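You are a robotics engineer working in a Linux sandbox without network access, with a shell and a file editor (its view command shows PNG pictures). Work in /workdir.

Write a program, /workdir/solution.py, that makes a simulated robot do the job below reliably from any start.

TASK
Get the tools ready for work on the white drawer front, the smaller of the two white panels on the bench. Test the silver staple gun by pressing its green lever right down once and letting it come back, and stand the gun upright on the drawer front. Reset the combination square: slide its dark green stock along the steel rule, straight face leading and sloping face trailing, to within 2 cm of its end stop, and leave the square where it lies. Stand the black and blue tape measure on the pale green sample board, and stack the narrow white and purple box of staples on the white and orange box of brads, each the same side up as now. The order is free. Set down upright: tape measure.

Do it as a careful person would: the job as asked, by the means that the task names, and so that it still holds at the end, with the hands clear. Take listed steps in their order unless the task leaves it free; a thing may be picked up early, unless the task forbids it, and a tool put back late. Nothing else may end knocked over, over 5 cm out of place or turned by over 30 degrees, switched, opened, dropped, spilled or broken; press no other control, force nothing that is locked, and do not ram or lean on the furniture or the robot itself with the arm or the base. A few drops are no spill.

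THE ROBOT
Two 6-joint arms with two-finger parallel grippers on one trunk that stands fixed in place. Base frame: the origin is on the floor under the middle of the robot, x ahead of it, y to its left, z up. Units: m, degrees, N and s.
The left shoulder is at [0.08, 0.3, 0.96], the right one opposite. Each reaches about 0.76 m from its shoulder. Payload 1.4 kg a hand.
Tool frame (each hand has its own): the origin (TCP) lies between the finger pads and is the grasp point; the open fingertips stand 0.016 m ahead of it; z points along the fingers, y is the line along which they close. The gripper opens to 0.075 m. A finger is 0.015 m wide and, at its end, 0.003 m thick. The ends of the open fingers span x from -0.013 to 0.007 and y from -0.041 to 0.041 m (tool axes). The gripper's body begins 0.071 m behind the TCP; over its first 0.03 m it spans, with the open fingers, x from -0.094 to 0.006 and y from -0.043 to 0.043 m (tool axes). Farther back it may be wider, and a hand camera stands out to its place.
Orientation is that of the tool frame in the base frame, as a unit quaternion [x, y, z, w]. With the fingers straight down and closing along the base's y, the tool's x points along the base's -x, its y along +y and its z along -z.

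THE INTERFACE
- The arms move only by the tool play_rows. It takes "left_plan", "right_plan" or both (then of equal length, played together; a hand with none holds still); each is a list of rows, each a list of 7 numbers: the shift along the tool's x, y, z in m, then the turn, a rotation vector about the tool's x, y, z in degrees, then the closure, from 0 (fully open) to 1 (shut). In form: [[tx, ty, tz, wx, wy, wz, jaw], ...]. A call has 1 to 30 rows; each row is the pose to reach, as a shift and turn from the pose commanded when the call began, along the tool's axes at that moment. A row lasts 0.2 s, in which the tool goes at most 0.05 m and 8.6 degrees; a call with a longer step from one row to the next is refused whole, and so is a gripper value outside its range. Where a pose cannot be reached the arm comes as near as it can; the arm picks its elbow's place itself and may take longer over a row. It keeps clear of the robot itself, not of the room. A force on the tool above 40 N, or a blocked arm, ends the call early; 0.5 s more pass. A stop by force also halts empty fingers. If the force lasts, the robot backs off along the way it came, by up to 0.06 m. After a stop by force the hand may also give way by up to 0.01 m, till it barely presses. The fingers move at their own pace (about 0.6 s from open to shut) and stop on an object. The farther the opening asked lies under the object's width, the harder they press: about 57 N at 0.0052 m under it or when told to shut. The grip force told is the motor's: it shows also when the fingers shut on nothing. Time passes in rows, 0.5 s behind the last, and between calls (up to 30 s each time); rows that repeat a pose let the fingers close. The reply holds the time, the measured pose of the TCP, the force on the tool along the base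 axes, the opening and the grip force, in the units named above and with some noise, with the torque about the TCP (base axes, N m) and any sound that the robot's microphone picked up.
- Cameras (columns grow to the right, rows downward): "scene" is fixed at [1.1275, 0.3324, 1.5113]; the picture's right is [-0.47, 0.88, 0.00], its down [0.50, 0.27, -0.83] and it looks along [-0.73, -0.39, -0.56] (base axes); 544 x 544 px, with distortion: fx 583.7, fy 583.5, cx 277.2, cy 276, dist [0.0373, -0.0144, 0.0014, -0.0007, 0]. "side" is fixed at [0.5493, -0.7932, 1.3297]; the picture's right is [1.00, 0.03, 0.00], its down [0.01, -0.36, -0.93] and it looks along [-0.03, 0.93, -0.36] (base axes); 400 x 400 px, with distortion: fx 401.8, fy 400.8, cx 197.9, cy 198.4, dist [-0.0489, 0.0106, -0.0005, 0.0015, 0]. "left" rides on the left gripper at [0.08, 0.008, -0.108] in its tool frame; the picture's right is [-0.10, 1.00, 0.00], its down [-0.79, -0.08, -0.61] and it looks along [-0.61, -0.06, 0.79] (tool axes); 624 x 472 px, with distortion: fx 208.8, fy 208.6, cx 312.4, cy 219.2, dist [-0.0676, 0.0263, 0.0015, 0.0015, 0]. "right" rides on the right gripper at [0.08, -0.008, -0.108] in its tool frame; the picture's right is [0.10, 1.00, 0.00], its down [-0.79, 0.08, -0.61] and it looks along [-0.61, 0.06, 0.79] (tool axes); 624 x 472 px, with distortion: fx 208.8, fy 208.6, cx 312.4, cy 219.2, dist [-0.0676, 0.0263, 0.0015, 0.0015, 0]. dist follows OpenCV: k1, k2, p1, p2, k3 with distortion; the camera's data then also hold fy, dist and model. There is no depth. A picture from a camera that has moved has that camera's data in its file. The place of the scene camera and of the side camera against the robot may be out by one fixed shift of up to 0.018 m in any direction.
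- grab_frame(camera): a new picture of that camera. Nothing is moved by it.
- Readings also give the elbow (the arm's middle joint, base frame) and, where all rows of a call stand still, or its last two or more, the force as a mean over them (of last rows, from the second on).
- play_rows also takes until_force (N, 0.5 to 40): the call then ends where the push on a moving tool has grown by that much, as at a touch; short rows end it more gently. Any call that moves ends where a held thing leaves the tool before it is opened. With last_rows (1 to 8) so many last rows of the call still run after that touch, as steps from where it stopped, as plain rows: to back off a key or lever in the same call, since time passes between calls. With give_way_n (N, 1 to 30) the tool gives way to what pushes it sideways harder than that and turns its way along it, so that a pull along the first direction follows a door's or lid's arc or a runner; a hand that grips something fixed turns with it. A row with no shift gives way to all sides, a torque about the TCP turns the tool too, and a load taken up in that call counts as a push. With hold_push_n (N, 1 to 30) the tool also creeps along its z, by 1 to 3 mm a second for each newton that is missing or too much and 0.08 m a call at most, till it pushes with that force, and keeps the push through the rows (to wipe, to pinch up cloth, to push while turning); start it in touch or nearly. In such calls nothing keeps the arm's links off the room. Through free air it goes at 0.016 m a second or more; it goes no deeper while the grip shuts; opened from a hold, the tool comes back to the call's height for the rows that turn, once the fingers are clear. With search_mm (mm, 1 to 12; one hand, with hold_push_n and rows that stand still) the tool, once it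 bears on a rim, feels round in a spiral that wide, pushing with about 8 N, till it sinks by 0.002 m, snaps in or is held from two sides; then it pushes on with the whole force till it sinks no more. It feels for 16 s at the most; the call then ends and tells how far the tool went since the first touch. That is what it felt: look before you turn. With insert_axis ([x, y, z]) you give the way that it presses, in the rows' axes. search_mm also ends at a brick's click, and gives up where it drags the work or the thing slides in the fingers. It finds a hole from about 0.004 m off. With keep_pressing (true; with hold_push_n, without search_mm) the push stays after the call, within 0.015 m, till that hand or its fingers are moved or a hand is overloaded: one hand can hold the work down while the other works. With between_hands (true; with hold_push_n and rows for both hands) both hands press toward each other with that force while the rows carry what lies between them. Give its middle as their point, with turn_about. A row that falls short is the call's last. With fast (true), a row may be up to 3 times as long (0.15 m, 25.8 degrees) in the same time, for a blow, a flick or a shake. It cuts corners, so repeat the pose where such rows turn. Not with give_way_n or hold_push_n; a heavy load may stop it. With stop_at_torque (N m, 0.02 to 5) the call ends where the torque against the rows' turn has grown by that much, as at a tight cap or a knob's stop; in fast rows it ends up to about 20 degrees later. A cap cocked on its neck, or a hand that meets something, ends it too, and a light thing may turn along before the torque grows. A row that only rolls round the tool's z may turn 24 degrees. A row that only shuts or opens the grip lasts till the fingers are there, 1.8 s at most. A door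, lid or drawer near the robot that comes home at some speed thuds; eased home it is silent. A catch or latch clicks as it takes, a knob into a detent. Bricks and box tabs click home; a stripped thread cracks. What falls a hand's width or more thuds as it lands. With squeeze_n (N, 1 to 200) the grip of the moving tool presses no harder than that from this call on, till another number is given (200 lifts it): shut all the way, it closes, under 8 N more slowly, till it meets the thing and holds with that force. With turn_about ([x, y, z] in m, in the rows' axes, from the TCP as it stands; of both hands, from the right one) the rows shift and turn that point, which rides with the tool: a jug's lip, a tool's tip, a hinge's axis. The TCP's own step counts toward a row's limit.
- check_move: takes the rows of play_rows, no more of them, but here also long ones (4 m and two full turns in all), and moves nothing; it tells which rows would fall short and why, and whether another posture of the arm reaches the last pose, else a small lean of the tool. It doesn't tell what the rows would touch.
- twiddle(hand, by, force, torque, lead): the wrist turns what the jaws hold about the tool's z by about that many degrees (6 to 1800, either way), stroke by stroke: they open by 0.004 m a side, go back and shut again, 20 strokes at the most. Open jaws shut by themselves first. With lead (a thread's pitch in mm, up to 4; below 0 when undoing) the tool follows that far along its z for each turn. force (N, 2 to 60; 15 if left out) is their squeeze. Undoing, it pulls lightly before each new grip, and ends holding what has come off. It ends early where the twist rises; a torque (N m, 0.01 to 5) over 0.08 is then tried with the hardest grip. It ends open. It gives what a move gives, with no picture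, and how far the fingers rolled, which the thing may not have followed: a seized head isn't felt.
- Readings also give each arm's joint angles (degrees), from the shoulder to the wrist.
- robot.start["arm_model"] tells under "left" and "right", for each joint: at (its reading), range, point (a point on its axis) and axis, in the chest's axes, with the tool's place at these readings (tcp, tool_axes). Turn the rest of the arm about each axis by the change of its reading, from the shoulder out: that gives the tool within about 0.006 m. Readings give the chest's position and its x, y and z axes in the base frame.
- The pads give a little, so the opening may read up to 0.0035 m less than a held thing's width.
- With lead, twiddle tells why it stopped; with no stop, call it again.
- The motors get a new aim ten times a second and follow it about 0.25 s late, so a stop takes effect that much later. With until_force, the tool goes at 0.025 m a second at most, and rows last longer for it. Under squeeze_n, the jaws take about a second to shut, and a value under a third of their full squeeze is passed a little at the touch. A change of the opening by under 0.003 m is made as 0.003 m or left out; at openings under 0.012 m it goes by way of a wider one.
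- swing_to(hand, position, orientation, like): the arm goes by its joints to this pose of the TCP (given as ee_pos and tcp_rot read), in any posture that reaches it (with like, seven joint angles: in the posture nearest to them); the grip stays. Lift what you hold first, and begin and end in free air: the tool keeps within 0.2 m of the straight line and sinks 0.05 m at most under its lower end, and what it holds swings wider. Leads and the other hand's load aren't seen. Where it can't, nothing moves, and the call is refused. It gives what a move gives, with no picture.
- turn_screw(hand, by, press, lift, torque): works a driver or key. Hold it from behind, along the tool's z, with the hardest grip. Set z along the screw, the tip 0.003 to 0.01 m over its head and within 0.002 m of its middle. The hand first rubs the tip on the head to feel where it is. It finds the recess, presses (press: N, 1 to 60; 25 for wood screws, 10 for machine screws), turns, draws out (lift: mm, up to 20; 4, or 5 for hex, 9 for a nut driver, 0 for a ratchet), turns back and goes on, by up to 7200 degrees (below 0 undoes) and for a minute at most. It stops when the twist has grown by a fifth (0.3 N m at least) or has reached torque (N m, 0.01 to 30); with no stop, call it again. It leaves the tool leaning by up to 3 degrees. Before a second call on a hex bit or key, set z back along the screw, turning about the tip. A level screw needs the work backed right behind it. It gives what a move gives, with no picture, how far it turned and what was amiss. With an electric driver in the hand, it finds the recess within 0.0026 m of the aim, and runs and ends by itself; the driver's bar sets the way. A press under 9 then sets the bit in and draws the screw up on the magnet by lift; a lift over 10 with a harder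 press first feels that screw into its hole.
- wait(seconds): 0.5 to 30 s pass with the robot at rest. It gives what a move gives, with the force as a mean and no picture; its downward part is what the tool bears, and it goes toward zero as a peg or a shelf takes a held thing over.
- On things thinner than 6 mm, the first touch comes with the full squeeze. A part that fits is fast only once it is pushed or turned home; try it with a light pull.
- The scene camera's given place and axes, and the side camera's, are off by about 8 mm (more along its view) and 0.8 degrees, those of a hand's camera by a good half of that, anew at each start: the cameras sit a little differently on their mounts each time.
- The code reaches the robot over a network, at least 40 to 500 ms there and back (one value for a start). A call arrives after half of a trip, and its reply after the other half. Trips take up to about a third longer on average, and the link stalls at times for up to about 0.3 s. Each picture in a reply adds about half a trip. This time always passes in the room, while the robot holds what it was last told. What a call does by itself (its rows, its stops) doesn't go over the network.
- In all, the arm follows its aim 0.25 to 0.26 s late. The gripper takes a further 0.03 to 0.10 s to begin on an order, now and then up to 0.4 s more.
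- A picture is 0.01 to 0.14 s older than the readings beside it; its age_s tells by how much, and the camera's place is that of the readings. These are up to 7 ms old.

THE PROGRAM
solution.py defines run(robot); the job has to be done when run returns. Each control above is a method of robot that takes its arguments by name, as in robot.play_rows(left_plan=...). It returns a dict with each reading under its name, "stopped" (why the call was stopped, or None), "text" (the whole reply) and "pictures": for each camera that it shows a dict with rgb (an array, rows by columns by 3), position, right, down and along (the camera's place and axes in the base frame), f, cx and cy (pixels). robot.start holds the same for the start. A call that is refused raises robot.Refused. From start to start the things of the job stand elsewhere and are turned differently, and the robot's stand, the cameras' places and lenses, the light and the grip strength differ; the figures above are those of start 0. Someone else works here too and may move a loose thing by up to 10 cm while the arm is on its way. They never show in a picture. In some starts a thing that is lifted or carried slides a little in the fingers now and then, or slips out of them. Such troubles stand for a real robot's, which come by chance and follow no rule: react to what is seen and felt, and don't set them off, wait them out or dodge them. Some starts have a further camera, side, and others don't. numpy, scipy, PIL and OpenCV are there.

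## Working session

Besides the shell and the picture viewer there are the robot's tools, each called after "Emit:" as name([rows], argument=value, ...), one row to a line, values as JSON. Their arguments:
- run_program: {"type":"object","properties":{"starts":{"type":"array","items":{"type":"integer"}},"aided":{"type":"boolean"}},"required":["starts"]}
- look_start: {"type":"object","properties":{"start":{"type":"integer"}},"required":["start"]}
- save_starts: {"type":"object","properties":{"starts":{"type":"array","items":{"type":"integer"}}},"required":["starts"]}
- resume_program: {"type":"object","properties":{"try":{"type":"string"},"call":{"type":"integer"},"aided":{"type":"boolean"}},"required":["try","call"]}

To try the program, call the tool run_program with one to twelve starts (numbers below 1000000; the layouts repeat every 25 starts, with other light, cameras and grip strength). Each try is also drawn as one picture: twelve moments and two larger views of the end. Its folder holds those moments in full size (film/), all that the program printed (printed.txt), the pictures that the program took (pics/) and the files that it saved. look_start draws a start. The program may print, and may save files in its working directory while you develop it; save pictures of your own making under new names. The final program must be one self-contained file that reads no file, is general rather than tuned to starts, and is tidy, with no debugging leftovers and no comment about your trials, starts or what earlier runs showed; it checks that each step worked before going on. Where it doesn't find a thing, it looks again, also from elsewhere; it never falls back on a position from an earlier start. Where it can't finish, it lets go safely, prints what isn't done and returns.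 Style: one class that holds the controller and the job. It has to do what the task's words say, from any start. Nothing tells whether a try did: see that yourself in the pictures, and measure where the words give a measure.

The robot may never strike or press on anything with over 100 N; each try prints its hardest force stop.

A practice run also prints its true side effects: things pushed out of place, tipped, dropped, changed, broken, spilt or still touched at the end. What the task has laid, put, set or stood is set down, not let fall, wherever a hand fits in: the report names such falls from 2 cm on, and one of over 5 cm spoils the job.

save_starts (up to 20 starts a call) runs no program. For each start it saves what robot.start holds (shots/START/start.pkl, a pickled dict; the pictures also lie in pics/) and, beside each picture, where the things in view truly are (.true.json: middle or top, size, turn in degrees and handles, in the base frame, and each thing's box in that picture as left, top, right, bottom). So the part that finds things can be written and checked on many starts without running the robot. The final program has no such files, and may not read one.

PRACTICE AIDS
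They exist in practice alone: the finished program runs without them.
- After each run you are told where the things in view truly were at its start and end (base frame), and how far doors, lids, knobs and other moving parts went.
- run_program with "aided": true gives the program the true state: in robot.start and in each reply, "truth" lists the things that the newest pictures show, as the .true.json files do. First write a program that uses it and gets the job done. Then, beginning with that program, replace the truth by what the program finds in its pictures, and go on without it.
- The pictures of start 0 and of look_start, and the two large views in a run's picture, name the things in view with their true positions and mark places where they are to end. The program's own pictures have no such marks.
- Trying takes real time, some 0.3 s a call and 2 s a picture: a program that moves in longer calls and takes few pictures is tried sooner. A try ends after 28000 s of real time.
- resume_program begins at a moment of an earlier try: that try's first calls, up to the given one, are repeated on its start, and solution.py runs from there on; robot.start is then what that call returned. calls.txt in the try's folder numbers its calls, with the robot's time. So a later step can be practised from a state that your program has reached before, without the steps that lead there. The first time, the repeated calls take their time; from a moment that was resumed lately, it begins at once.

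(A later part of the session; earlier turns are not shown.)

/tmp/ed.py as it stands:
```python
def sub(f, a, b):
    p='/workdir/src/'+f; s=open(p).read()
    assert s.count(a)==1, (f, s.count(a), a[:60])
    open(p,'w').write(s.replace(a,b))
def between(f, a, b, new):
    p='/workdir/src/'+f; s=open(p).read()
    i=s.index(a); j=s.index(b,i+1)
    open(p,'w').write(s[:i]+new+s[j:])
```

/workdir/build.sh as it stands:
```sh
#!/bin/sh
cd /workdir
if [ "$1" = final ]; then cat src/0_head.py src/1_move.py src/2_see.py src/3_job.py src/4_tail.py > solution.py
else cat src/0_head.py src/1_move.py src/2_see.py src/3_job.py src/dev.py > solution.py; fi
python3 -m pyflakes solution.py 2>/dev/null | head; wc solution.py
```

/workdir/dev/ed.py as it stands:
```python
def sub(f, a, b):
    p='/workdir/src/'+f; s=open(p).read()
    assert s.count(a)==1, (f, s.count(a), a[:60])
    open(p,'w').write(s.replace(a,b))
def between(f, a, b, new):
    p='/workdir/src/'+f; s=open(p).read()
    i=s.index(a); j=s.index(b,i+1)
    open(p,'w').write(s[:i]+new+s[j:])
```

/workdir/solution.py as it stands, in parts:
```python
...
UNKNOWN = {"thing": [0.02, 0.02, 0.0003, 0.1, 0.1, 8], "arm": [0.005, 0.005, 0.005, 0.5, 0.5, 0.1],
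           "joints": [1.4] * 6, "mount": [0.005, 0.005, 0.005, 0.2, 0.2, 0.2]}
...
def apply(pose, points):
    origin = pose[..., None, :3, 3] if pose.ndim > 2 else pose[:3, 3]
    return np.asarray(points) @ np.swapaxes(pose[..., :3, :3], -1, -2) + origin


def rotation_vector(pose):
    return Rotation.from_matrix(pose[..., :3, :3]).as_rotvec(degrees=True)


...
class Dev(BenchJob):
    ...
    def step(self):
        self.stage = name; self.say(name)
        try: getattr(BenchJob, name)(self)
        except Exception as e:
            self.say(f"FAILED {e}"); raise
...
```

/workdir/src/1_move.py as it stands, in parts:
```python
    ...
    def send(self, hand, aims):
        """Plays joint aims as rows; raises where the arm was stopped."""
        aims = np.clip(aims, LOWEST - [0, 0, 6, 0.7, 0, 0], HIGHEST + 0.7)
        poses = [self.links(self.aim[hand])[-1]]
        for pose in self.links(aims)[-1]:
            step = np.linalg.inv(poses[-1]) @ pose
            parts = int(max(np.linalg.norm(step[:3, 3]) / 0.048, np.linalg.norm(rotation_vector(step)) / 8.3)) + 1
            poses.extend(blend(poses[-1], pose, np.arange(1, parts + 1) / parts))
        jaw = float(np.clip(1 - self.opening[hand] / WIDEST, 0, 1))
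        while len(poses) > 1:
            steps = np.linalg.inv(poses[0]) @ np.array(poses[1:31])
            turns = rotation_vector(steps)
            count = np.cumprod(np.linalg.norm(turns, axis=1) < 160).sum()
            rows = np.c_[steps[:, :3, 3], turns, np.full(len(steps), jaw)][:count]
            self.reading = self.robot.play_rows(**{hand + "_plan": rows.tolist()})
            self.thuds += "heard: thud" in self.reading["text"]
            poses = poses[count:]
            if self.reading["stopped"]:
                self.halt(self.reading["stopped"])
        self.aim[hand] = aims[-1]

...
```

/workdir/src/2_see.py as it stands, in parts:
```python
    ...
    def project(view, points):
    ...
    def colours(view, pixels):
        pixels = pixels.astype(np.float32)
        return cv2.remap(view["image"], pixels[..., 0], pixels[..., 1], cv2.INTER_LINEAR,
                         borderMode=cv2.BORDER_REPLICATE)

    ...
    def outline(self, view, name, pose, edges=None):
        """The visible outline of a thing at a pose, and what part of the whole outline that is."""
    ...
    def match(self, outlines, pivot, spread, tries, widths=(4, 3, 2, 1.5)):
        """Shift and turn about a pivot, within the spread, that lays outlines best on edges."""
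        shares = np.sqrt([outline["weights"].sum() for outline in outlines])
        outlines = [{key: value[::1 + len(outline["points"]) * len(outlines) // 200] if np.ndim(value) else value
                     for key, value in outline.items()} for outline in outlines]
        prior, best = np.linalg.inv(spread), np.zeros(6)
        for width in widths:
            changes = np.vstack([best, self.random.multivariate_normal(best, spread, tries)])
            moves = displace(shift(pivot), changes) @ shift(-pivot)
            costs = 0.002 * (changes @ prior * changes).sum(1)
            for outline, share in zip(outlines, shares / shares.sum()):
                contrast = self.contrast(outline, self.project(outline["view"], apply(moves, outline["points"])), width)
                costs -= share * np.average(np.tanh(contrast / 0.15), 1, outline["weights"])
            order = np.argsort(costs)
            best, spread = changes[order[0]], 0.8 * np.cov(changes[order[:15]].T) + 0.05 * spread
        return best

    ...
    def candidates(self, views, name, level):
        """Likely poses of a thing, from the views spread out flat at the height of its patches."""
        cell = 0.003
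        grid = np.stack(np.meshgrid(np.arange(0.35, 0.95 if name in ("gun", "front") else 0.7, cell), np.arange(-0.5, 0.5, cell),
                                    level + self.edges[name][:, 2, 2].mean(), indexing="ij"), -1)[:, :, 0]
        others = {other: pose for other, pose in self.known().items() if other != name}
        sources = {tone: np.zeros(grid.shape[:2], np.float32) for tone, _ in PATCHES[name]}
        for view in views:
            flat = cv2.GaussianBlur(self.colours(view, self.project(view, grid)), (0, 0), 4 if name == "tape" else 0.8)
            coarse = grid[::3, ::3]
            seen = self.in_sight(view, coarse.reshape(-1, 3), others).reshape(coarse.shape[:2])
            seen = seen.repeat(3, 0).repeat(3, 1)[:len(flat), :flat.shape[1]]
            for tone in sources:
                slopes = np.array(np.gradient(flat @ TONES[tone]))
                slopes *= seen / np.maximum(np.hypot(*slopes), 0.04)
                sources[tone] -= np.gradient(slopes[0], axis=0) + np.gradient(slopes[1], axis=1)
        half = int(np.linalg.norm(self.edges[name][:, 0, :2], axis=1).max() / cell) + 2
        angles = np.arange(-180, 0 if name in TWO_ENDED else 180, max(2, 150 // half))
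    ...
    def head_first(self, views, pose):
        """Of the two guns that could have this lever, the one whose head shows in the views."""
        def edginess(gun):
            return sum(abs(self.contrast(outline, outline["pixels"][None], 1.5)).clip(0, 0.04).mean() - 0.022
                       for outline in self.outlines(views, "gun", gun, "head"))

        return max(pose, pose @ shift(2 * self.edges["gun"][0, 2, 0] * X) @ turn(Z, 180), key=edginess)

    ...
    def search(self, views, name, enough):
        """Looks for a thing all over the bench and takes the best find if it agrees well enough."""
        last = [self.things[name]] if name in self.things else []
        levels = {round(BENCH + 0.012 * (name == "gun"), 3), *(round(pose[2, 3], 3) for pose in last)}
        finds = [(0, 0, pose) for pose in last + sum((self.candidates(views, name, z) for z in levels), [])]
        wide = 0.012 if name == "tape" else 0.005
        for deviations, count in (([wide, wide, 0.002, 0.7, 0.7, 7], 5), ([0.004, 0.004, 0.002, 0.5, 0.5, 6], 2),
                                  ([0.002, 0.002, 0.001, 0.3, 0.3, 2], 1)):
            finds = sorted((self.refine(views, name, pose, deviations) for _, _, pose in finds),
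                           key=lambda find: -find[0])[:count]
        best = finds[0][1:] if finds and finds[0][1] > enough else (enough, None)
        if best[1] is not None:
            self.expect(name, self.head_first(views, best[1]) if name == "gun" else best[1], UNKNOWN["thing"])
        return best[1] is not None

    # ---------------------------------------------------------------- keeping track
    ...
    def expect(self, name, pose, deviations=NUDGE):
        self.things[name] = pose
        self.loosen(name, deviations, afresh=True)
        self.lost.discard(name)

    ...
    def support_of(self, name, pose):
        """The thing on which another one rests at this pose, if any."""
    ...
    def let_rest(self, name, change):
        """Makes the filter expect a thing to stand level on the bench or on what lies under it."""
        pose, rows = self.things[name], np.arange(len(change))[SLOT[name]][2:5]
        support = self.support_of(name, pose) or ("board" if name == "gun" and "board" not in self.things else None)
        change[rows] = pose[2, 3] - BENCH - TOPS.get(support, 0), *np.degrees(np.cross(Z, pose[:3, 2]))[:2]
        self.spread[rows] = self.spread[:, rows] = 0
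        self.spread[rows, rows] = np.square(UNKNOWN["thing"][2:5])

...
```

```bash
cd /workdir && sh build.sh final && awk 'length>115{print FILENAME": "FNR": "length}' src/[0-4]*.py; python3 -m pyflakes solution.py; python3 -m pycodestyle --max-line-length=120 solution.py 2>&1 | head; python3 - <<'E'
import re
s=open('/workdir/solution.py').read()
for m in re.findall(r'def (\w+)\(',s):
    if len(re.findall(r'\b'+m+r'\b',s))<2: print('unused',m)
for m in re.findall(r'^([A-Z_]+)\b.*=',s,re.M):
    if len(re.findall(r'\b'+m+r'\b',s))<2: print('unused const',m)
E
grep -n "open(\|pickle\|truth\|import" solution.py
```

```text
 1327  8581 72360 solution.py
src/1_move.py: 166: 116
src/2_see.py: 152: 120
src/2_see.py: 181: 129
src/2_see.py: 186: 119
src/2_see.py: 347: 116
python3.13: No module named pycodestyle
unused __init__
12:from contextlib import suppress
13:from itertools import product
15:import cv2
16:import numpy as np
17:from scipy.spatial import ConvexHull
18:from scipy.spatial.transform import Rotation
python3.13: No module named pyflakes
```

```bash
cd /workdir/dev && python3 - <<'E'
from ed import *
sub('2_see.py','''        cell = 0.003
        grid = np.stack(np.meshgrid(np.arange(0.35, 0.95 if name in ("gun", "front") else 0.7, cell), np.arange(-0.5, 0.5, cell),
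''','''        cell, farthest = 0.003, 0.95 if name in ("gun", "front") else 0.7
        grid = np.stack(np.meshgrid(np.arange(0.35, farthest, cell), np.arange(-0.5, 0.5, cell),
''')
sub('2_see.py','''            flat = cv2.GaussianBlur(self.colours(view, self.project(view, grid)), (0, 0), 4 if name == "tape" else 0.8)
''','''            flat = self.colours(view, self.project(view, grid))
            flat = cv2.GaussianBlur(flat, (0, 0), 4 if name == "tape" else 0.8)
''')
sub('2_see.py','''                contrast = self.contrast(outline, self.project(outline["view"], apply(moves, outline["points"])), width)
                costs -= share * np.average(np.tanh(contrast / 0.15), 1, outline["weights"])
''','''                pixels = self.project(outline["view"], apply(moves, outline["points"]))
                contrast = self.contrast(outline, pixels, width)
                costs -= share * np.average(np.tanh(contrast / 0.15), 1, outline["weights"])
''')
sub('2_see.py','''        support = self.support_of(name, pose) or ("board" if name == "gun" and "board" not in self.things else None)
''','''        support = self.support_of(name, pose)
        if name == "gun" and not support and "board" not in self.things:  # the gun is kept on the board
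            support = "board"
''')
sub('1_move.py','''            parts = int(max(np.linalg.norm(step[:3, 3]) / 0.048, np.linalg.norm(rotation_vector(step)) / 8.3)) + 1
''','''            length, angle = np.linalg.norm([step[:3, 3], rotation_vector(step)], axis=1)
            parts = int(max(length / 0.048, angle / 8.3)) + 1
''')
sub('2_see.py','''        best = finds[0][1:] if finds and finds[0][1] > enough else (enough, None)
        if best[1] is not None:
            self.expect(name, self.head_first(views, best[1]) if name == "gun" else best[1], UNKNOWN["thing"])
        return best[1] is not None
''','''        _, agreement, pose = finds[0]
        if agreement > enough:
            self.expect(name, self.head_first(views, pose) if name == "gun" else pose, UNKNOWN["thing"])
        return agreement > enough
''')
E
python3 fake.py 3 | tail -2; cd ..; sh build.sh final; cp -r src backup/src_032; cp solution.py backup/final_032.py
```

```text
The tools are ready.
   rows 1083 cpu 1.6
 1332  8596 72484 solution.py
```

Emit:
run_program(starts=[150,151,152,153,154,155,156,157,158,159,160,161])

```text
start 150: the program ran to its end; ended at 394 s after 216 calls; force stops 0; side effects: none; picture: runs/032_start150/film.png
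truly, at the start (base frame, m): staple gun lever middle [0.53, -0.125, 0.985], turned to -0.0 degrees (shut 0.0, open 18.0); staple gun middle [0.53, -0.1, 0.942], turned -90.0 degrees; drawer front middle [0.719, 0.062, 0.889], turned -86.0 degrees; tape measure middle [0.43, -0.04, 0.913], turned -90.0 degrees; painted sample board middle [0.53, -0.135, 0.886], turned -90.0 degrees; square stock middle [0.559, 0.141, 0.888], slid to 0.08 (shut 0.0, open 0.18); staple box middle [0.458, 0.066, 0.892], turned -98.0 degrees; brad box middle [0.43, -0.16, 0.895], turned -90.0 degrees; combination square middle [0.52, 0.13, 0.881], turned -90.0 degrees; lamp lead connector middle [0.675, -0.295, 0.884], turned -90.0 degrees; lamp lead middle [0.68, -0.355, 0.883]; lamp lead splice middle [0.68, -0.43, 0.883], turned -90.0 degrees; cross-head screwdriver middle [0.52, -0.695, 0.895], turned -90.0 degrees; lamp lead middle [0.68, -0.505, 0.883]
truly, at the end (base frame, m): staple gun lever middle [0.722, -0.013, 0.984], turned to -0.0 degrees (shut 0.0, open 18.0); staple gun middle [0.721, 0.012, 0.941], turned -86.0 degrees; drawer front middle [0.719, 0.062, 0.889], turned -86.0 degrees; tape measure middle [0.529, -0.133, 0.925], turned -120.0 degrees; painted sample board middle [0.53, -0.134, 0.886], turned -90.0 degrees; square stock middle [0.56, 0.213, 0.888], slid to 0.0092 (shut 0.0, open 0.18); staple box middle [0.431, -0.157, 0.922], turned -90.0 degrees; brad box middle [0.43, -0.16, 0.895], turned -90.0 degrees; combination square middle [0.52, 0.132, 0.881], turned -90.0 degrees; lamp lead connector middle [0.675, -0.295, 0.884], turned -90.0 degrees; impact driver direction switch middle [0.744, -0.336, 1.122], turned to -24.0 degrees (shut -24.0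, open 24.0); lamp lead middle [0.68, -0.355, 0.883]; lamp lead splice middle [0.68, -0.43, 0.883], turned -90.0 degrees
truly, parts that move: staple gun lever turns from 0 (shut) to 18 (open) degrees: -0 at the start, -0 to 18 on the way, -0 at the end; square stock slides from 0 (shut) to 180 (open) mm: 80 at the start, 9.2 to 80.1 on the way, 9.2 at the end; impact driver direction switch turns from -24 (shut) to 24 (open) degrees: -24 at the start, -24 to -24 on the way, -24 at the end; impact driver trigger slides from 0 (shut) to 8 (open) mm: -0 at the start, -0 to -0 on the way, -0 at the end; impact driver battery left release key turns from 0 (shut) to 8 (open) degrees: -0 at the start, -0 to -0 on the way, -0 at the end; fourth hinge screw slides from 0 (shut) to 12 (open) mm: 12 at the start, 12 to 12 on the way, 12 at the end; third hinge screw slides from 0 (shut) to 12 (open) mm: 0 at the start, 0 to 0 on the way, 0 at the end; cordless drill battery right release key turns from 0 (shut) to 8 (open) degrees: -0 at the start, -0 to -0 on the way, -0 at the end
The tools are ready.

start 151: the program ran to its end; ended at 398 s after 213 calls; force stops 0; side effects: none; picture: runs/032_start151/film.png
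truly, at the start (base frame, m): staple gun lever middle [0.53, -0.175, 0.985], turned to -0.0 degrees (shut 0.0, open 18.0); staple gun middle [0.53, -0.15, 0.942], turned -90.0 degrees; drawer front middle [0.717, -0.038, 0.889], turned 88.0 degrees; tape measure middle [0.43, -0.09, 0.913], turned -90.0 degrees; painted sample board middle [0.53, -0.185, 0.886], turned -90.0 degrees; square stock middle [0.559, 0.091, 0.888], slid to 0.08 (shut 0.0, open 0.18); staple box middle [0.441, 0.035, 0.892], turned -71.0 degrees; brad box middle [0.43, -0.21, 0.895], turned -90.0 degrees; combination square middle [0.52, 0.08, 0.881], turned -90.0 degrees; lamp lead connector middle [0.675, -0.345, 0.884], turned -90.0 degrees; lamp lead middle [0.68, -0.405, 0.883]; lamp lead splice middle [0.68, -0.48, 0.883], turned -90.0 degrees
truly, at the end (base frame, m): staple gun lever middle [0.716, -0.113, 0.984], turned to -0.0 degrees (shut 0.0, open 18.0); staple gun middle [0.717, -0.088, 0.941], turned -93.0 degrees; drawer front middle [0.717, -0.038, 0.889], turned 88.0 degrees; tape measure middle [0.529, -0.181, 0.925], turned -105.0 degrees; painted sample board middle [0.53, -0.183, 0.886], turned -90.0 degrees; square stock middle [0.56, 0.166, 0.888], slid to 0.0057 (shut 0.0, open 0.18); staple box middle [0.43, -0.212, 0.922], turned -89.0 degrees; brad box middle [0.43, -0.21, 0.895], turned -90.0 degrees; combination square middle [0.52, 0.081, 0.881], turned -90.0 degrees; lamp lead connector middle [0.675, -0.345, 0.884], turned -90.0 degrees; impact driver direction switch middle [0.744, -0.386, 1.122], turned to -24.0 degrees (shut -24.0, open 24.0); lamp lead middle [0.68, -0.405, 0.883]
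truly, parts that move: staple gun lever turns from 0 (shut) to 18 (open) degrees: -0 at the start, -0 to 18 on the way, -0 at the end; square stock slides from 0 (shut) to 180 (open) mm: 80 at the start, 5.7 to 80 on the way, 5.7 at the end; impact driver direction switch turns from -24 (shut) to 24 (open) degrees: -24 at the start, -24 to -24 on the way, -24 at the end; impact driver trigger slides from 0 (shut) to 8 (open) mm: -0 at the start, -0 to -0 on the way, -0 at the end; impact driver battery left release key turns from 0 (shut) to 8 (open) degrees: -0 at the start, -0 to -0 on the way, -0 at the end; impact driver chuck turns from 0 (shut) to 360 (open) degrees: 0 at the start, 0 to 0 on the way, 0 at the end; third hinge screw slides from 0 (shut) to 12 (open) mm: 0 at the start, 0 to 0 on the way, 0 at the end; first hinge screw slides from 0 (shut) to 12 (open) mm: 0 at the start, 0 to 0 on the way, 0 at the end
The tools are ready.

start 152: the program ran to its end; ended at 375 s after 210 calls; force stops 0; side effects: none; picture: runs/032_start152/film.png
truly, at the start (base frame, m): staple gun lever middle [0.53, -0.175, 0.985], turned to -0.0 degrees (shut 0.0, open 18.0); staple gun middle [0.53, -0.15, 0.942], turned -90.0 degrees; drawer front middle [0.7, 0.0, 0.889], turned -90.0 degrees; tape measure middle [0.43, -0.09, 0.913], turned -90.0 degrees; painted sample board middle [0.53, -0.185, 0.886], turned -90.0 degrees; square stock middle [0.559, 0.091, 0.888], slid to 0.08 (shut 0.0, open 0.18); staple box middle [0.448, 0.014, 0.892], turned 119.0 degrees; brad box middle [0.43, -0.21, 0.895], turned -90.0 degrees; combination square middle [0.52, 0.08, 0.881], turned -90.0 degrees; lamp lead connector middle [0.675,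 -0.345, 0.884], turned -90.0 degrees; lamp lead middle [0.68, -0.405, 0.883]; lamp lead splice middle [0.68, -0.48, 0.883], turned -90.0 degrees
truly, at the end (base frame, m): staple gun lever middle [0.698, -0.092, 0.984], turned to -0.0 degrees (shut 0.0, open 18.0); staple gun middle [0.698, -0.067, 0.941], turned -90.0 degrees; drawer front middle [0.7, 0.0, 0.889], turned -90.0 degrees; tape measure middle [0.53, -0.184, 0.925], turned -121.0 degrees; painted sample board middle [0.53, -0.184, 0.886], turned -90.0 degrees; square stock middle [0.559, 0.164, 0.888], slid to 0.0071 (shut 0.0, open 0.18); staple box middle [0.431, -0.21, 0.922], turned 89.0 degrees; brad box middle [0.43, -0.21, 0.895], turned -90.0 degrees; combination square middle [0.52, 0.081, 0.881], turned -90.0 degrees; lamp lead connector middle [0.675, -0.345, 0.884], turned -90.0 degrees; impact driver direction switch middle [0.744, -0.386, 1.122], turned to -24.0 degrees (shut -24.0, open 24.0); lamp lead middle [0.68, -0.405, 0.883]
truly, parts that move: staple gun lever turns from 0 (shut) to 18 (open) degrees: -0 at the start, -0 to 17.7 on the way, -0 at the end; square stock slides from 0 (shut) to 180 (open) mm: 80 at the start, 7.1 to 80 on the way, 7.1 at the end; impact driver direction switch turns from -24 (shut) to 24 (open) degrees: -24 at the start, -24 to -24 on the way, -24 at the end; impact driver trigger slides from 0 (shut) to 8 (open) mm: -0 at the start, -0 to -0 on the way, -0 at the end; impact driver battery left release key turns from 0 (shut) to 8 (open) degrees: -0 at the start, -0 to -0 on the way, -0 at the end; fourth hinge screw slides from 0 (shut) to 12 (open) mm: 12 at the start, 12 to 12 on the way, 12 at the end; third hinge screw slides from 0 (shut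) to 12 (open) mm: 0 at the start, 0 to 0 on the way, 0 at the end; cordless drill battery right release key turns from 0 (shut) to 8 (open) degrees: -0 at the start, -0 to -0 on the way, -0 at the end
The tools are ready.

start 153: the program ran to its end; ended at 354 s after 210 calls; force stops 0; side effects: none; picture: runs/032_start153/film.png
truly, at the start (base frame, m): staple gun lever middle [0.58, -0.225, 0.985], turned to -0.0 degrees (shut 0.0, open 18.0); staple gun middle [0.58, -0.2, 0.942], turned -90.0 degrees; drawer front middle [0.75, -0.05, 0.889], turned -90.0 degrees; tape measure middle [0.485, -0.096, 0.913], turned 92.0 degrees; painted sample board middle [0.58, -0.235, 0.886], turned -90.0 degrees; square stock middle [0.609, 0.041, 0.888], slid to 0.08 (shut 0.0, open 0.18); staple box middle [0.497, 0.0, 0.892], turned 14.0 degrees; brad box middle [0.48, -0.26, 0.895], turned -90.0 degrees; combination square middle [0.57, 0.03, 0.881], turned -90.0 degrees; lamp lead connector middle [0.725, -0.395, 0.884], turned -90.0 degrees; lamp lead middle [0.73, -0.455, 0.883]; lamp lead splice middle [0.73, -0.53, 0.883], turned -90.0 degrees
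truly, at the end (base frame, m): staple gun lever middle [0.754, -0.126, 0.984], turned to -0.0 degrees (shut 0.0, open 18.0); staple gun middle [0.754, -0.101, 0.941], turned -90.0 degrees; drawer front middle [0.75, -0.05, 0.889], turned -90.0 degrees; tape measure middle [0.576, -0.236, 0.925], turned 46.0 degrees; painted sample board middle [0.58, -0.234, 0.886], turned -90.0 degrees; square stock middle [0.609, 0.121, 0.888], slid to 0.0 (shut 0.0, open 0.18); staple box middle [0.48, -0.26, 0.922], turned 75.0 degrees; brad box middle [0.48, -0.26, 0.895], turned -90.0 degrees; combination square middle [0.57, 0.031, 0.881], turned -90.0 degrees
truly, parts that move: staple gun lever turns from 0 (shut) to 18 (open) degrees: -0 at the start, -0 to 18 on the way, -0 at the end; square stock slides from 0 (shut) to 180 (open) mm: 80 at the start, -0 to 80 on the way, 0 at the end; impact driver direction switch turns from -24 (shut) to 24 (open) degrees: -24 at the start, -24 to -24 on the way, -24 at the end; impact driver trigger slides from 0 (shut) to 8 (open) mm: -0 at the start, -0 to -0 on the way, -0 at the end; impact driver battery left release key turns from 0 (shut) to 8 (open) degrees: -0 at the start, -0 to -0 on the way, -0 at the end; third hinge screw slides from 0 (shut) to 12 (open) mm: 0 at the start, 0 to 0 on the way, 0 at the end; fourth hinge screw slides from 0 (shut) to 12 (open) mm: 12 at the start, 12 to 12 on the way, 12 at the end; hinge adjusting screw slides from 0 (shut) to 4 (open) mm: 0 at the start, 0 to 0 on the way, 0 at the end
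The tools are ready.

start 154: the program ran to its end; ended at 383 s after 233 calls; force stops 0; side effects: none; picture: runs/032_start154/film.png
truly, at the start (base frame, m): staple gun lever middle [0.58, -0.225, 0.985], turned to -0.0 degrees (shut 0.0, open 18.0); staple gun middle [0.58, -0.2, 0.942], turned -90.0 degrees; drawer front middle [0.75, -0.05, 0.889], turned -90.0 degrees; tape measure middle [0.48, -0.14, 0.913], turned -90.0 degrees; painted sample board middle [0.58, -0.235, 0.886], turned -90.0 degrees; square stock middle [0.609, 0.041, 0.888], slid to 0.08 (shut 0.0, open 0.18); staple box middle [0.506, 0.1, 0.892], turned -52.0 degrees; brad box middle [0.48, -0.26, 0.895], turned -90.0 degrees; combination square middle [0.57, 0.03, 0.881], turned -90.0 degrees; lamp lead connector middle [0.725, -0.395, 0.884], turned -90.0 degrees; lamp lead middle [0.73, -0.455, 0.883]; lamp lead splice middle [0.73, -0.53, 0.883], turned -90.0 degrees
truly, at the end (base frame, m): staple gun lever middle [0.751, -0.143, 0.984], turned to -0.0 degrees (shut 0.0, open 18.0); staple gun middle [0.751, -0.118, 0.941], turned -90.0 degrees; drawer front middle [0.75, -0.05, 0.889], turned -90.0 degrees; tape measure middle [0.579, -0.232, 0.925], turned -136.0 degrees; painted sample board middle [0.58, -0.234, 0.886], turned -90.0 degrees; square stock middle [0.612, 0.122, 0.888], slid to 0.0 (shut 0.0, open 0.18); staple box middle [0.478, -0.261, 0.922], turned -105.0 degrees; brad box middle [0.48, -0.26, 0.895], turned -90.0 degrees; combination square middle [0.572, 0.031, 0.881], turned -90.0 degrees
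truly, parts that move: staple gun lever turns from 0 (shut) to 18 (open) degrees: -0 at the start, -0 to 18 on the way, -0 at the end; square stock slides from 0 (shut) to 180 (open) mm: 80 at the start, -0 to 80 on the way, 0 at the end; impact driver direction switch turns from -24 (shut) to 24 (open) degrees: -24 at the start, -24 to -24 on the way, -24 at the end; impact driver trigger slides from 0 (shut) to 8 (open) mm: -0 at the start, -0 to -0 on the way, -0 at the end; impact driver battery left release key turns from 0 (shut) to 8 (open) degrees: -0 at the start, -0 to -0 on the way, -0 at the end; third hinge screw slides from 0 (shut) to 12 (open) mm: 0 at the start, 0 to 0 on the way, 0 at the end; hinge adjusting screw slides from 0 (shut) to 4 (open) mm: 0 at the start, 0 to 0 on the way, 0 at the end; second hinge screw slides from 0 (shut) to 12 (open) mm: 0 at the start, 0 to 0 on the way, 0 at the end
The tools are ready.

start 155: the program ran to its end; ended at 381 s after 218 calls; force stops 0; side effects: none; picture: runs/032_start155/film.png
truly, at the start (base frame, m): staple gun lever middle [0.53, -0.125, 0.985], turned to -0.0 degrees (shut 0.0, open 18.0); staple gun middle [0.53, -0.1, 0.942], turned -90.0 degrees; drawer front middle [0.718, 0.06, 0.889], turned 93.0 degrees; tape measure middle [0.419, -0.055, 0.913], turned 82.0 degrees; painted sample board middle [0.53, -0.135, 0.886], turned -90.0 degrees; square stock middle [0.559, 0.141, 0.888], slid to 0.08 (shut 0.0, open 0.18); staple box middle [0.451, 0.101, 0.892], turned 172.0 degrees; brad box middle [0.43, -0.16, 0.895], turned -90.0 degrees; combination square middle [0.52, 0.13, 0.881], turned -90.0 degrees; lamp lead connector middle [0.675, -0.295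, 0.884], turned -90.0 degrees; lamp lead middle [0.68, -0.355, 0.883]; lamp lead splice middle [0.68, -0.43, 0.883], turned -90.0 degrees; cross-head screwdriver middle [0.52, -0.695, 0.895], turned -90.0 degrees; lamp lead middle [0.68, -0.505, 0.883]
truly, at the end (base frame, m): staple gun lever middle [0.719, -0.013, 0.984], turned to -0.0 degrees (shut 0.0, open 18.0); staple gun middle [0.718, 0.012, 0.941], turned -87.0 degrees; drawer front middle [0.718, 0.06, 0.889], turned 93.0 degrees; tape measure middle [0.527, -0.138, 0.925], turned 75.0 degrees; painted sample board middle [0.53, -0.134, 0.886], turned -90.0 degrees; square stock middle [0.559, 0.214, 0.888], slid to 0.0074 (shut 0.0, open 0.18); staple box middle [0.427, -0.16, 0.922], turned 105.0 degrees; brad box middle [0.43, -0.16, 0.895], turned -90.0 degrees; combination square middle [0.52, 0.131, 0.881], turned -90.0 degrees; lamp lead connector middle [0.675, -0.295, 0.884], turned -90.0 degrees; lamp lead middle [0.68, -0.355, 0.883]; impact driver direction switch middle [0.744, -0.336, 1.122], turned to -24.0 degrees (shut -24.0, open 24.0); lamp lead splice middle [0.68, -0.43, 0.883], turned -90.0 degrees
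truly, parts that move: staple gun lever turns from 0 (shut) to 18 (open) degrees: -0 at the start, -0 to 17.9 on the way, -0 at the end; square stock slides from 0 (shut) to 180 (open) mm: 80 at the start, 7.4 to 80 on the way, 7.4 at the end; impact driver direction switch turns from -24 (shut) to 24 (open) degrees: -24 at the start, -24 to -24 on the way, -24 at the end; impact driver trigger slides from 0 (shut) to 8 (open) mm: -0 at the start, -0 to -0 on the way, -0 at the end; impact driver battery left release key turns from 0 (shut) to 8 (open) degrees: -0 at the start, -0 to -0 on the way, -0 at the end; fourth hinge screw slides from 0 (shut) to 12 (open) mm: 12 at the start, 12 to 12 on the way, 12 at the end; third hinge screw slides from 0 (shut) to 12 (open) mm: 0 at the start, 0 to 0 on the way, 0 at the end; hinge adjusting screw slides from 0 (shut) to 4 (open) mm: 0 at the start, 0 to 0 on the way, 0 at the end
The tools are ready.

start 156: the program ran to its end; ended at 345 s after 214 calls; force stops 0; side effects: none; picture: runs/032_start156/film.png
truly, at the start (base frame, m): staple gun lever middle [0.53, -0.175, 0.985], turned to -0.0 degrees (shut 0.0, open 18.0); staple gun middle [0.53, -0.15, 0.942], turned -90.0 degrees; drawer front middle [0.7, 0.0, 0.889], turned -90.0 degrees; tape measure middle [0.417, -0.084, 0.913], turned -84.0 degrees; painted sample board middle [0.53, -0.185, 0.886], turned -90.0 degrees; square stock middle [0.559, 0.091, 0.888], slid to 0.08 (shut 0.0, open 0.18); staple box middle [0.444, 0.044, 0.892], turned 95.0 degrees; brad box middle [0.43, -0.21, 0.895], turned -90.0 degrees; combination square middle [0.52, 0.08, 0.881], turned -90.0 degrees; lamp lead connector middle [0.675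, -0.345, 0.884], turned -90.0 degrees; lamp lead middle [0.68, -0.405, 0.883]; lamp lead splice middle [0.68, -0.48, 0.883], turned -90.0 degrees
truly, at the end (base frame, m): staple gun lever middle [0.699, -0.092, 0.984], turned to -0.0 degrees (shut 0.0, open 18.0); staple gun middle [0.7, -0.067, 0.941], turned -91.0 degrees; drawer front middle [0.7, 0.0, 0.889], turned -90.0 degrees; tape measure middle [0.53, -0.187, 0.925], turned -105.0 degrees; painted sample board middle [0.53, -0.184, 0.886], turned -90.0 degrees; square stock middle [0.56, 0.171, 0.888], slid to 0.0 (shut 0.0, open 0.18); staple box middle [0.432, -0.207, 0.922], turned 89.0 degrees; brad box middle [0.43, -0.21, 0.895], turned -90.0 degrees; combination square middle [0.521, 0.081, 0.881], turned -90.0 degrees; lamp lead connector middle [0.675, -0.345, 0.884], turned -90.0 degrees; impact driver direction switch middle [0.744, -0.386, 1.122], turned to -24.0 degrees (shut -24.0, open 24.0); lamp lead middle [0.68, -0.405, 0.883]
truly, parts that move: staple gun lever turns from 0 (shut) to 18 (open) degrees: -0 at the start, -0 to 18 on the way, -0 at the end; square stock slides from 0 (shut) to 180 (open) mm: 80 at the start, -0 to 80 on the way, 0 at the end; impact driver direction switch turns from -24 (shut) to 24 (open) degrees: -24 at the start, -24 to -24 on the way, -24 at the end; impact driver trigger slides from 0 (shut) to 8 (open) mm: -0 at the start, -0 to -0 on the way, -0 at the end; impact driver battery left release key turns from 0 (shut) to 8 (open) degrees: -0 at the start, -0 to -0 on the way, -0 at the end; fourth hinge screw slides from 0 (shut) to 12 (open) mm: 12 at the start, 12 to 12 on the way, 12 at the end; third hinge screw slides from 0 (shut) to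 12 (open) mm: 0 at the start, 0 to 0 on the way, 0 at the end; cordless drill battery right release key turns from 0 (shut) to 8 (open) degrees: -0 at the start, -0 to -0 on the way, -0 at the end
The tools are ready.

start 157: the program ran to its end; ended at 1426 s after 742 calls; force stops 0; side effects: stapler tipped; picture: runs/032_start157/film.png
truly, at the start (base frame, m): staple gun lever middle [0.58, -0.175, 0.985], turned to -0.0 degrees (shut 0.0, open 18.0); staple gun middle [0.58, -0.15, 0.942], turned -90.0 degrees; drawer front middle [0.748, -0.012, 0.889], turned 91.0 degrees; tape measure middle [0.466, -0.075, 0.913], turned 85.0 degrees; painted sample board middle [0.58, -0.185, 0.886], turned -90.0 degrees; square stock middle [0.609, 0.091, 0.888], slid to 0.08 (shut 0.0, open 0.18); staple box middle [0.512, 0.029, 0.892], turned 105.0 degrees; brad box middle [0.48, -0.21, 0.895], turned -90.0 degrees; combination square middle [0.57, 0.08, 0.881], turned -90.0 degrees; lamp lead connector middle [0.725, -0.345, 0.884], turned -90.0 degrees; lamp lead middle [0.73, -0.405, 0.883]; lamp lead splice middle [0.73, -0.48, 0.883], turned -90.0 degrees; lamp lead middle [0.73, -0.555, 0.883]; impact driver battery middle [0.83, -0.38, 0.905], turned 10.0 degrees
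truly, at the end (base frame, m): staple gun lever middle [0.565, -0.387, 0.896], turned to -0.0 degrees (shut 0.0, open 18.0); staple gun middle [0.547, -0.341, 0.901], turned -129.0 degrees; drawer front middle [0.749, -0.012, 0.889], turned 91.0 degrees; tape measure middle [0.466, -0.075, 0.913], turned 85.0 degrees; painted sample board middle [0.58, -0.184, 0.886], turned -90.0 degrees; square stock middle [0.609, 0.166, 0.888], slid to 0.0053 (shut 0.0, open 0.18); staple box middle [0.48, -0.215, 0.922], turned 120.0 degrees; brad box middle [0.48, -0.21, 0.895], turned -90.0 degrees; combination square middle [0.57, 0.081, 0.881], turned -90.0 degrees
truly, parts that move: staple gun lever turns from 0 (shut) to 18 (open) degrees: -0 at the start, -0 to 18 on the way, -0 at the end; square stock slides from 0 (shut) to 180 (open) mm: 80 at the start, 5.3 to 80.1 on the way, 5.3 at the end; impact driver direction switch turns from -24 (shut) to 24 (open) degrees: -24 at the start, -24 to -24 on the way, -24 at the end; impact driver trigger slides from 0 (shut) to 8 (open) mm: -0 at the start, -0 to -0 on the way, -0 at the end; impact driver battery left release key turns from 0 (shut) to 8 (open) degrees: -0 at the start, -0 to -0 on the way, -0 at the end; impact driver chuck turns from 0 (shut) to 360 (open) degrees: 0 at the start, 0 to 0 on the way, 0 at the end; third hinge screw slides from 0 (shut) to 12 (open) mm: 0 at the start, 0 to 0 on the way, 0 at the end; second hinge screw slides from 0 (shut) to 12 (open) mm: 0 at the start, 0 to 0 on the way, 0 at the end
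Trying to test the staple gun: the right arm fell short.
Trying to stand the tape on the sample board: there is no way to move the tape.
Trying to stand the tape on the sample board: there is no way to move the tape.
Trying to stand the tape on the sample board: there is no way to move the tape.
Trying to stand the tape on the sample board: there is no way to move the tape.
Trying to stand the tape on the sample board: there is no way to move the tape.
Trying to stack the staples on the brads: the staples slid down in the fingers.
Trying to stack the staples on the brads: the staples slid down in the fingers.
Trying to stack the staples on the brads: the staples slid down in the fingers.
Not done: stand the gun on the drawer front; stand the tape on the sample board.

start 158: the program ran to its end; ended at 373 s after 223 calls; force stops 0; side effects: none; picture: runs/032_start158/film.png
truly, at the start (base frame, m): staple gun lever middle [0.53, -0.175, 0.985], turned to -0.0 degrees (shut 0.0, open 18.0); staple gun middle [0.53, -0.15, 0.942], turned -90.0 degrees; drawer front middle [0.7, 0.0, 0.889], turned -90.0 degrees; tape measure middle [0.443, -0.004, 0.913], turned 127.0 degrees; painted sample board middle [0.53, -0.185, 0.886], turned -90.0 degrees; square stock middle [0.559, 0.091, 0.888], slid to 0.08 (shut 0.0, open 0.18); staple box middle [0.454, 0.109, 0.892], turned -132.0 degrees; brad box middle [0.42, -0.218, 0.895], turned 88.0 degrees; combination square middle [0.52, 0.08, 0.881], turned -90.0 degrees; lamp lead connector middle [0.675, -0.345, 0.884], turned -90.0 degrees; lamp lead middle [0.68, -0.405, 0.883]; lamp lead splice middle [0.68, -0.48, 0.883], turned -90.0 degrees
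truly, at the end (base frame, m): staple gun lever middle [0.698, -0.074, 0.984], turned to -0.0 degrees (shut 0.0, open 18.0); staple gun middle [0.698, -0.049, 0.941], turned -90.0 degrees; drawer front middle [0.7, 0.0, 0.889], turned -90.0 degrees; tape measure middle [0.512, -0.183, 0.925], turned 134.0 degrees; painted sample board middle [0.53, -0.184, 0.886], turned -90.0 degrees; square stock middle [0.56, 0.165, 0.888], slid to 0.0066 (shut 0.0, open 0.18); staple box middle [0.416, -0.221, 0.922], turned -122.0 degrees; brad box middle [0.42, -0.218, 0.895], turned 88.0 degrees; combination square middle [0.52, 0.081, 0.881], turned -90.0 degrees; lamp lead connector middle [0.675, -0.345, 0.884], turned -90.0 degrees; impact driver direction switch middle [0.744, -0.386, 1.122], turned to -24.0 degrees (shut -24.0, open 24.0); lamp lead middle [0.68, -0.405, 0.883]
truly, parts that move: staple gun lever turns from 0 (shut) to 18 (open) degrees: -0 at the start, -0 to 17.7 on the way, -0 at the end; square stock slides from 0 (shut) to 180 (open) mm: 80 at the start, 6.6 to 80.1 on the way, 6.6 at the end; impact driver direction switch turns from -24 (shut) to 24 (open) degrees: -24 at the start, -24 to -24 on the way, -24 at the end; impact driver trigger slides from 0 (shut) to 8 (open) mm: -0 at the start, -0 to -0 on the way, -0 at the end; impact driver battery left release key turns from 0 (shut) to 8 (open) degrees: -0 at the start, -0 to -0 on the way, -0 at the end; third hinge screw slides from 0 (shut) to 12 (open) mm: 0 at the start, 0 to 0 on the way, 0 at the end; second hinge screw slides from 0 (shut) to 12 (open) mm: 0 at the start, 0 to 0 on the way, 0 at the end; hinge adjusting screw slides from 0 (shut) to 4 (open) mm: 0 at the start,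 0 to 0 on the way, 0 at the end
The tools are ready.

start 159: the program ran to its end; ended at 448 s after 244 calls; force stops 0; side effects: none; picture: runs/032_start159/film.png
truly, at the start (base frame, m): staple gun lever middle [0.53, -0.125, 0.985], turned to -0.0 degrees (shut 0.0, open 18.0); staple gun middle [0.53, -0.1, 0.942], turned -90.0 degrees; drawer front middle [0.716, -0.018, 0.889], turned 92.0 degrees; tape measure middle [0.415, -0.06, 0.913], turned 89.0 degrees; painted sample board middle [0.53, -0.135, 0.886], turned -90.0 degrees; square stock middle [0.559, 0.141, 0.888], slid to 0.08 (shut 0.0, open 0.18); staple box middle [0.483, 0.123, 0.892], turned 86.0 degrees; brad box middle [0.43, -0.16, 0.895], turned -90.0 degrees; combination square middle [0.52, 0.13, 0.881], turned -90.0 degrees; lamp lead connector middle [0.675, -0.295, 0.884], turned -90.0 degrees; lamp lead middle [0.68, -0.355, 0.883]; lamp lead splice middle [0.68, -0.43, 0.883], turned -90.0 degrees; cross-head screwdriver middle [0.52, -0.695, 0.895], turned -90.0 degrees; lamp lead middle [0.68, -0.505, 0.883]
truly, at the end (base frame, m): staple gun lever middle [0.721, -0.091, 0.984], turned to -0.0 degrees (shut 0.0, open 18.0); staple gun middle [0.72, -0.066, 0.941], turned -89.0 degrees; drawer front middle [0.716, -0.018, 0.889], turned 92.0 degrees; tape measure middle [0.532, -0.132, 0.925], turned 60.0 degrees; painted sample board middle [0.53, -0.134, 0.886], turned -90.0 degrees; square stock middle [0.559, 0.221, 0.888], slid to 0.0 (shut 0.0, open 0.18); staple box middle [0.43, -0.16, 0.922], turned 90.0 degrees; brad box middle [0.43, -0.16, 0.895], turned -90.0 degrees; combination square middle [0.519, 0.131, 0.881], turned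 -91.0 degrees; lamp lead connector middle [0.675, -0.295, 0.884], turned -90.0 degrees; impact driver direction switch middle [0.744, -0.336, 1.122], turned to -24.0 degrees (shut -24.0, open 24.0); lamp lead middle [0.68, -0.355, 0.883]; lamp lead splice middle [0.68, -0.43, 0.883], turned -90.0 degrees
truly, parts that move: staple gun lever turns from 0 (shut) to 18 (open) degrees: -0 at the start, -0 to 18 on the way, -0 at the end; square stock slides from 0 (shut) to 180 (open) mm: 80 at the start, -0 to 80 on the way, 0 at the end; impact driver direction switch turns from -24 (shut) to 24 (open) degrees: -24 at the start, -24 to -24 on the way, -24 at the end; impact driver trigger slides from 0 (shut) to 8 (open) mm: -0 at the start, -0 to -0 on the way, -0 at the end; impact driver battery left release key turns from 0 (shut) to 8 (open) degrees: -0 at the start, -0 to -0 on the way, -0 at the end; third hinge screw slides from 0 (shut) to 12 (open) mm: 0 at the start, 0 to 0 on the way, 0 at the end; impact driver chuck turns from 0 (shut) to 360 (open) degrees: 0 at the start, 0 to 0 on the way, 0 at the end; first hinge screw slides from 0 (shut) to 12 (open) mm: 0 at the start, 0 to 0 on the way, 0 at the end
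Trying to stack the staples on the brads: stopped in row 9 (left hand): the held thing left the tool; the commanded pose is now the measured one.
The tools are ready.

start 160: the program ran to its end; ended at 369 s after 219 calls; force stops 0; side effects: none; picture: runs/032_start160/film.png
truly, at the start (base frame, m): staple gun lever middle [0.53, -0.175, 0.985], turned to -0.0 degrees (shut 0.0, open 18.0); staple gun middle [0.53, -0.15, 0.942], turned -90.0 degrees; drawer front middle [0.7, 0.0, 0.889], turned -90.0 degrees; tape measure middle [0.424, -0.111, 0.913], turned 71.0 degrees; painted sample board middle [0.53, -0.185, 0.886], turned -90.0 degrees; square stock middle [0.559, 0.091, 0.888], slid to 0.08 (shut 0.0, open 0.18); staple box middle [0.438, 0.074, 0.892], turned 86.0 degrees; brad box middle [0.43, -0.21, 0.895], turned -90.0 degrees; combination square middle [0.52, 0.08, 0.881], turned -90.0 degrees; lamp lead connector middle [0.675, -0.345, 0.884], turned -90.0 degrees; lamp lead middle [0.68, -0.405, 0.883]; lamp lead splice middle [0.68, -0.48, 0.883], turned -90.0 degrees
truly, at the end (base frame, m): staple gun lever middle [0.701, -0.076, 0.984], turned to -0.0 degrees (shut 0.0, open 18.0); staple gun middle [0.701, -0.051, 0.941], turned -91.0 degrees; drawer front middle [0.7, 0.0, 0.889], turned -90.0 degrees; tape measure middle [0.527, -0.185, 0.925], turned 60.0 degrees; painted sample board middle [0.53, -0.184, 0.886], turned -90.0 degrees; square stock middle [0.561, 0.171, 0.888], slid to 0.0 (shut 0.0, open 0.18); staple box middle [0.43, -0.206, 0.922], turned 89.0 degrees; brad box middle [0.43, -0.21, 0.895], turned -90.0 degrees; combination square middle [0.521, 0.081, 0.881], turned -90.0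 degrees; lamp lead connector middle [0.675, -0.345, 0.884], turned -90.0 degrees; impact driver direction switch middle [0.744, -0.386, 1.122], turned to -24.0 degrees (shut -24.0, open 24.0); lamp lead middle [0.68, -0.405, 0.883]
truly, parts that move: staple gun lever turns from 0 (shut) to 18 (open) degrees: -0 at the start, -0 to 17.7 on the way, -0 at the end; square stock slides from 0 (shut) to 180 (open) mm: 80 at the start, -0 to 80 on the way, 0 at the end; impact driver direction switch turns from -24 (shut) to 24 (open) degrees: -24 at the start, -24 to -24 on the way, -24 at the end; impact driver trigger slides from 0 (shut) to 8 (open) mm: -0 at the start, -0 to -0 on the way, -0 at the end; impact driver battery left release key turns from 0 (shut) to 8 (open) degrees: -0 at the start, -0 to -0 on the way, -0 at the end; third hinge screw slides from 0 (shut) to 12 (open) mm: 0 at the start, 0 to 0 on the way, 0 at the end; second hinge screw slides from 0 (shut) to 12 (open) mm: 0 at the start, 0 to 0 on the way, 0 at the end; first hinge screw slides from 0 (shut) to 12 (open) mm: 0 at the start, 0 to 0 on the way, 0 at the end
The tools are ready.

start 161: the program ran to its end; ended at 386 s after 210 calls; force stops 0; side effects: none; picture: runs/032_start161/film.png
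truly, at the start (base frame, m): staple gun lever middle [0.53, -0.225, 0.985], turned to -0.0 degrees (shut 0.0, open 18.0); staple gun middle [0.53, -0.2, 0.942], turned -90.0 degrees; drawer front middle [0.7, -0.05, 0.889], turned -90.0 degrees; tape measure middle [0.43, -0.14, 0.913], turned -90.0 degrees; painted sample board middle [0.53, -0.235, 0.886], turned -90.0 degrees; square stock middle [0.559, 0.041, 0.888], slid to 0.08 (shut 0.0, open 0.18); staple box middle [0.446, 0.008, 0.892], turned 113.0 degrees; brad box middle [0.43, -0.26, 0.895], turned -90.0 degrees; combination square middle [0.52, 0.03, 0.881], turned -90.0 degrees; lamp lead connector middle [0.675, -0.395, 0.884], turned -90.0 degrees; lamp lead middle [0.68, -0.455, 0.883]; lamp lead splice middle [0.68, -0.53, 0.883], turned -90.0 degrees
truly, at the end (base frame, m): staple gun lever middle [0.699, -0.145, 0.984], turned to -0.0 degrees (shut 0.0, open 18.0); staple gun middle [0.699, -0.12, 0.941], turned -90.0 degrees; drawer front middle [0.7, -0.05, 0.889], turned -90.0 degrees; tape measure middle [0.53, -0.238, 0.925], turned -105.0 degrees; painted sample board middle [0.53, -0.234, 0.886], turned -90.0 degrees; square stock middle [0.561, 0.121, 0.888], slid to 0.0 (shut 0.0, open 0.18); staple box middle [0.432, -0.263, 0.922], turned 90.0 degrees; brad box middle [0.43, -0.26, 0.895], turned -90.0 degrees; combination square middle [0.521, 0.031, 0.881], turned -91.0 degrees; lamp lead connector middle [0.675, -0.395, 0.884], turned -90.0 degrees; impact driver direction switch middle [0.744, -0.436, 1.122], turned to -24.0 degrees (shut -24.0, open 24.0)
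truly, parts that move: staple gun lever turns from 0 (shut) to 18 (open) degrees: -0 at the start, -0 to 18 on the way, -0 at the end; square stock slides from 0 (shut) to 180 (open) mm: 80 at the start, -0 to 80 on the way, 0 at the end; impact driver direction switch turns from -24 (shut) to 24 (open) degrees: -24 at the start, -24 to -24 on the way, -24 at the end; impact driver trigger slides from 0 (shut) to 8 (open) mm: -0 at the start, -0 to -0 on the way, -0 at the end; impact driver battery left release key turns from 0 (shut) to 8 (open) degrees: -0 at the start, -0 to -0 on the way, -0 at the end; impact driver chuck turns from 0 (shut) to 360 (open) degrees: 0 at the start, 0 to 0 on the way, 0 at the end; third hinge screw slides from 0 (shut) to 12 (open) mm: 0 at the start, 0 to 0 on the way, 0 at the end; cordless drill battery right release key turns from 0 (shut) to 8 (open) degrees: -0 at the start, -0 to -0 on the way, -0 at the end
The tools are ready.
```

View /workdir/runs/032_start157/film.png

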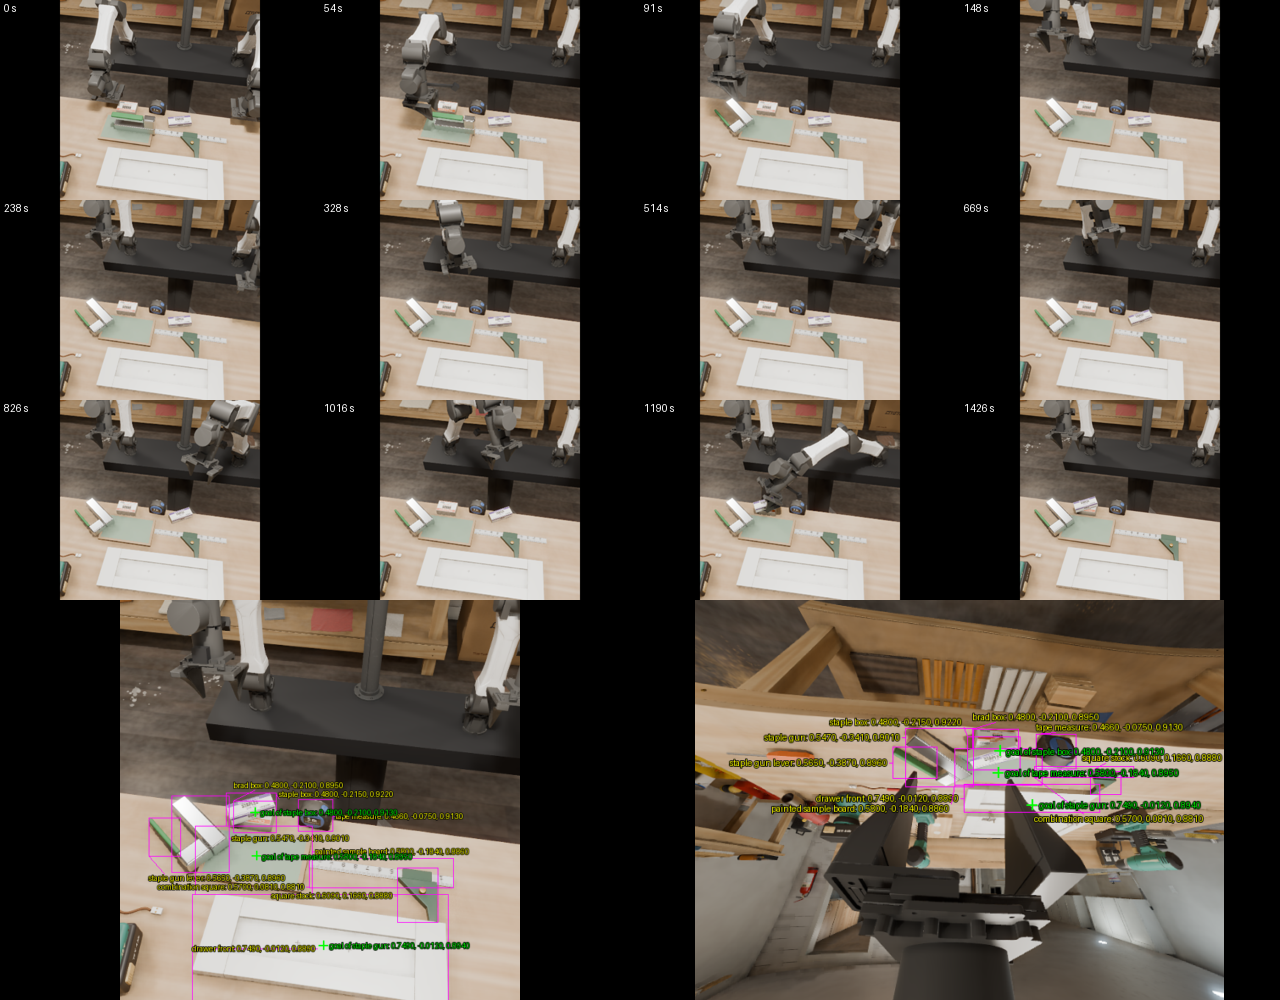

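```bash
cd /workdir; sed -n 15,60p runs/032_start157/calls.txt | tr '\n' ';'; ls runs/032_start157/pics | head -30 | tr '\n' ' '
```

```text
15 25.1 s grab_frame;16 27.2 s play_rows;17 27.6 s grab_frame;18 30.9 s play_rows;19 41.3 s play_rows;20 41.6 s grab_frame;21 44.1 s play_rows;22 44.5 s grab_frame;23 46.6 s play_rows;24 50.1 s play_rows;25 53.5 s play_rows;26 53.9 s grab_frame;27 55.6 s play_rows;28 59.1 s play_rows;29 61.1 s play_rows;30 63.4 s play_rows;31 65.3 s play_rows;32 67.2 s play_rows;33 68.8 s play_rows;34 70.6 s play_rows;35 72.1 s play_rows;36 73.5 s play_rows;37 75.0 s play_rows;38 76.4 s play_rows;39 77.9 s play_rows;40 79.4 s play_rows;41 80.8 s play_rows;42 85.8 s play_rows;43 86.9 s swing_to;44 88.0 s swing_to;45 90.9 s play_rows;46 95.6 s play_rows;47 97.9 s play_rows;48 98.2 s grab_frame;49 100.5 s play_rows;50 100.8 s grab_frame;51 102.9 s play_rows;52 103.2 s grab_frame;53 106.5 s play_rows;54 108.8 s play_rows;55 109.2 s grab_frame;56 111.4 s play_rows;57 111.7 s grab_frame;58 113.7 s play_rows;59 114.1 s grab_frame;60 117.3 s play_rows;000_left.json 000_left.png 000_right.json 000_right.png 000_scene.json 000_scene.png 000_side.json 000_side.png 007_right.json 007_right.png 010_right.json 010_right.png 012_right.json 012_right.png 016_left.json 016_left.png 018_left.json 018_left.png 021_left.json 021_left.png 026_right.json 026_right.png 028_right.json 028_right.png 034_right.json 034_right.png 063_right.json 063_right.png 065_right.json 065_right.png 
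```

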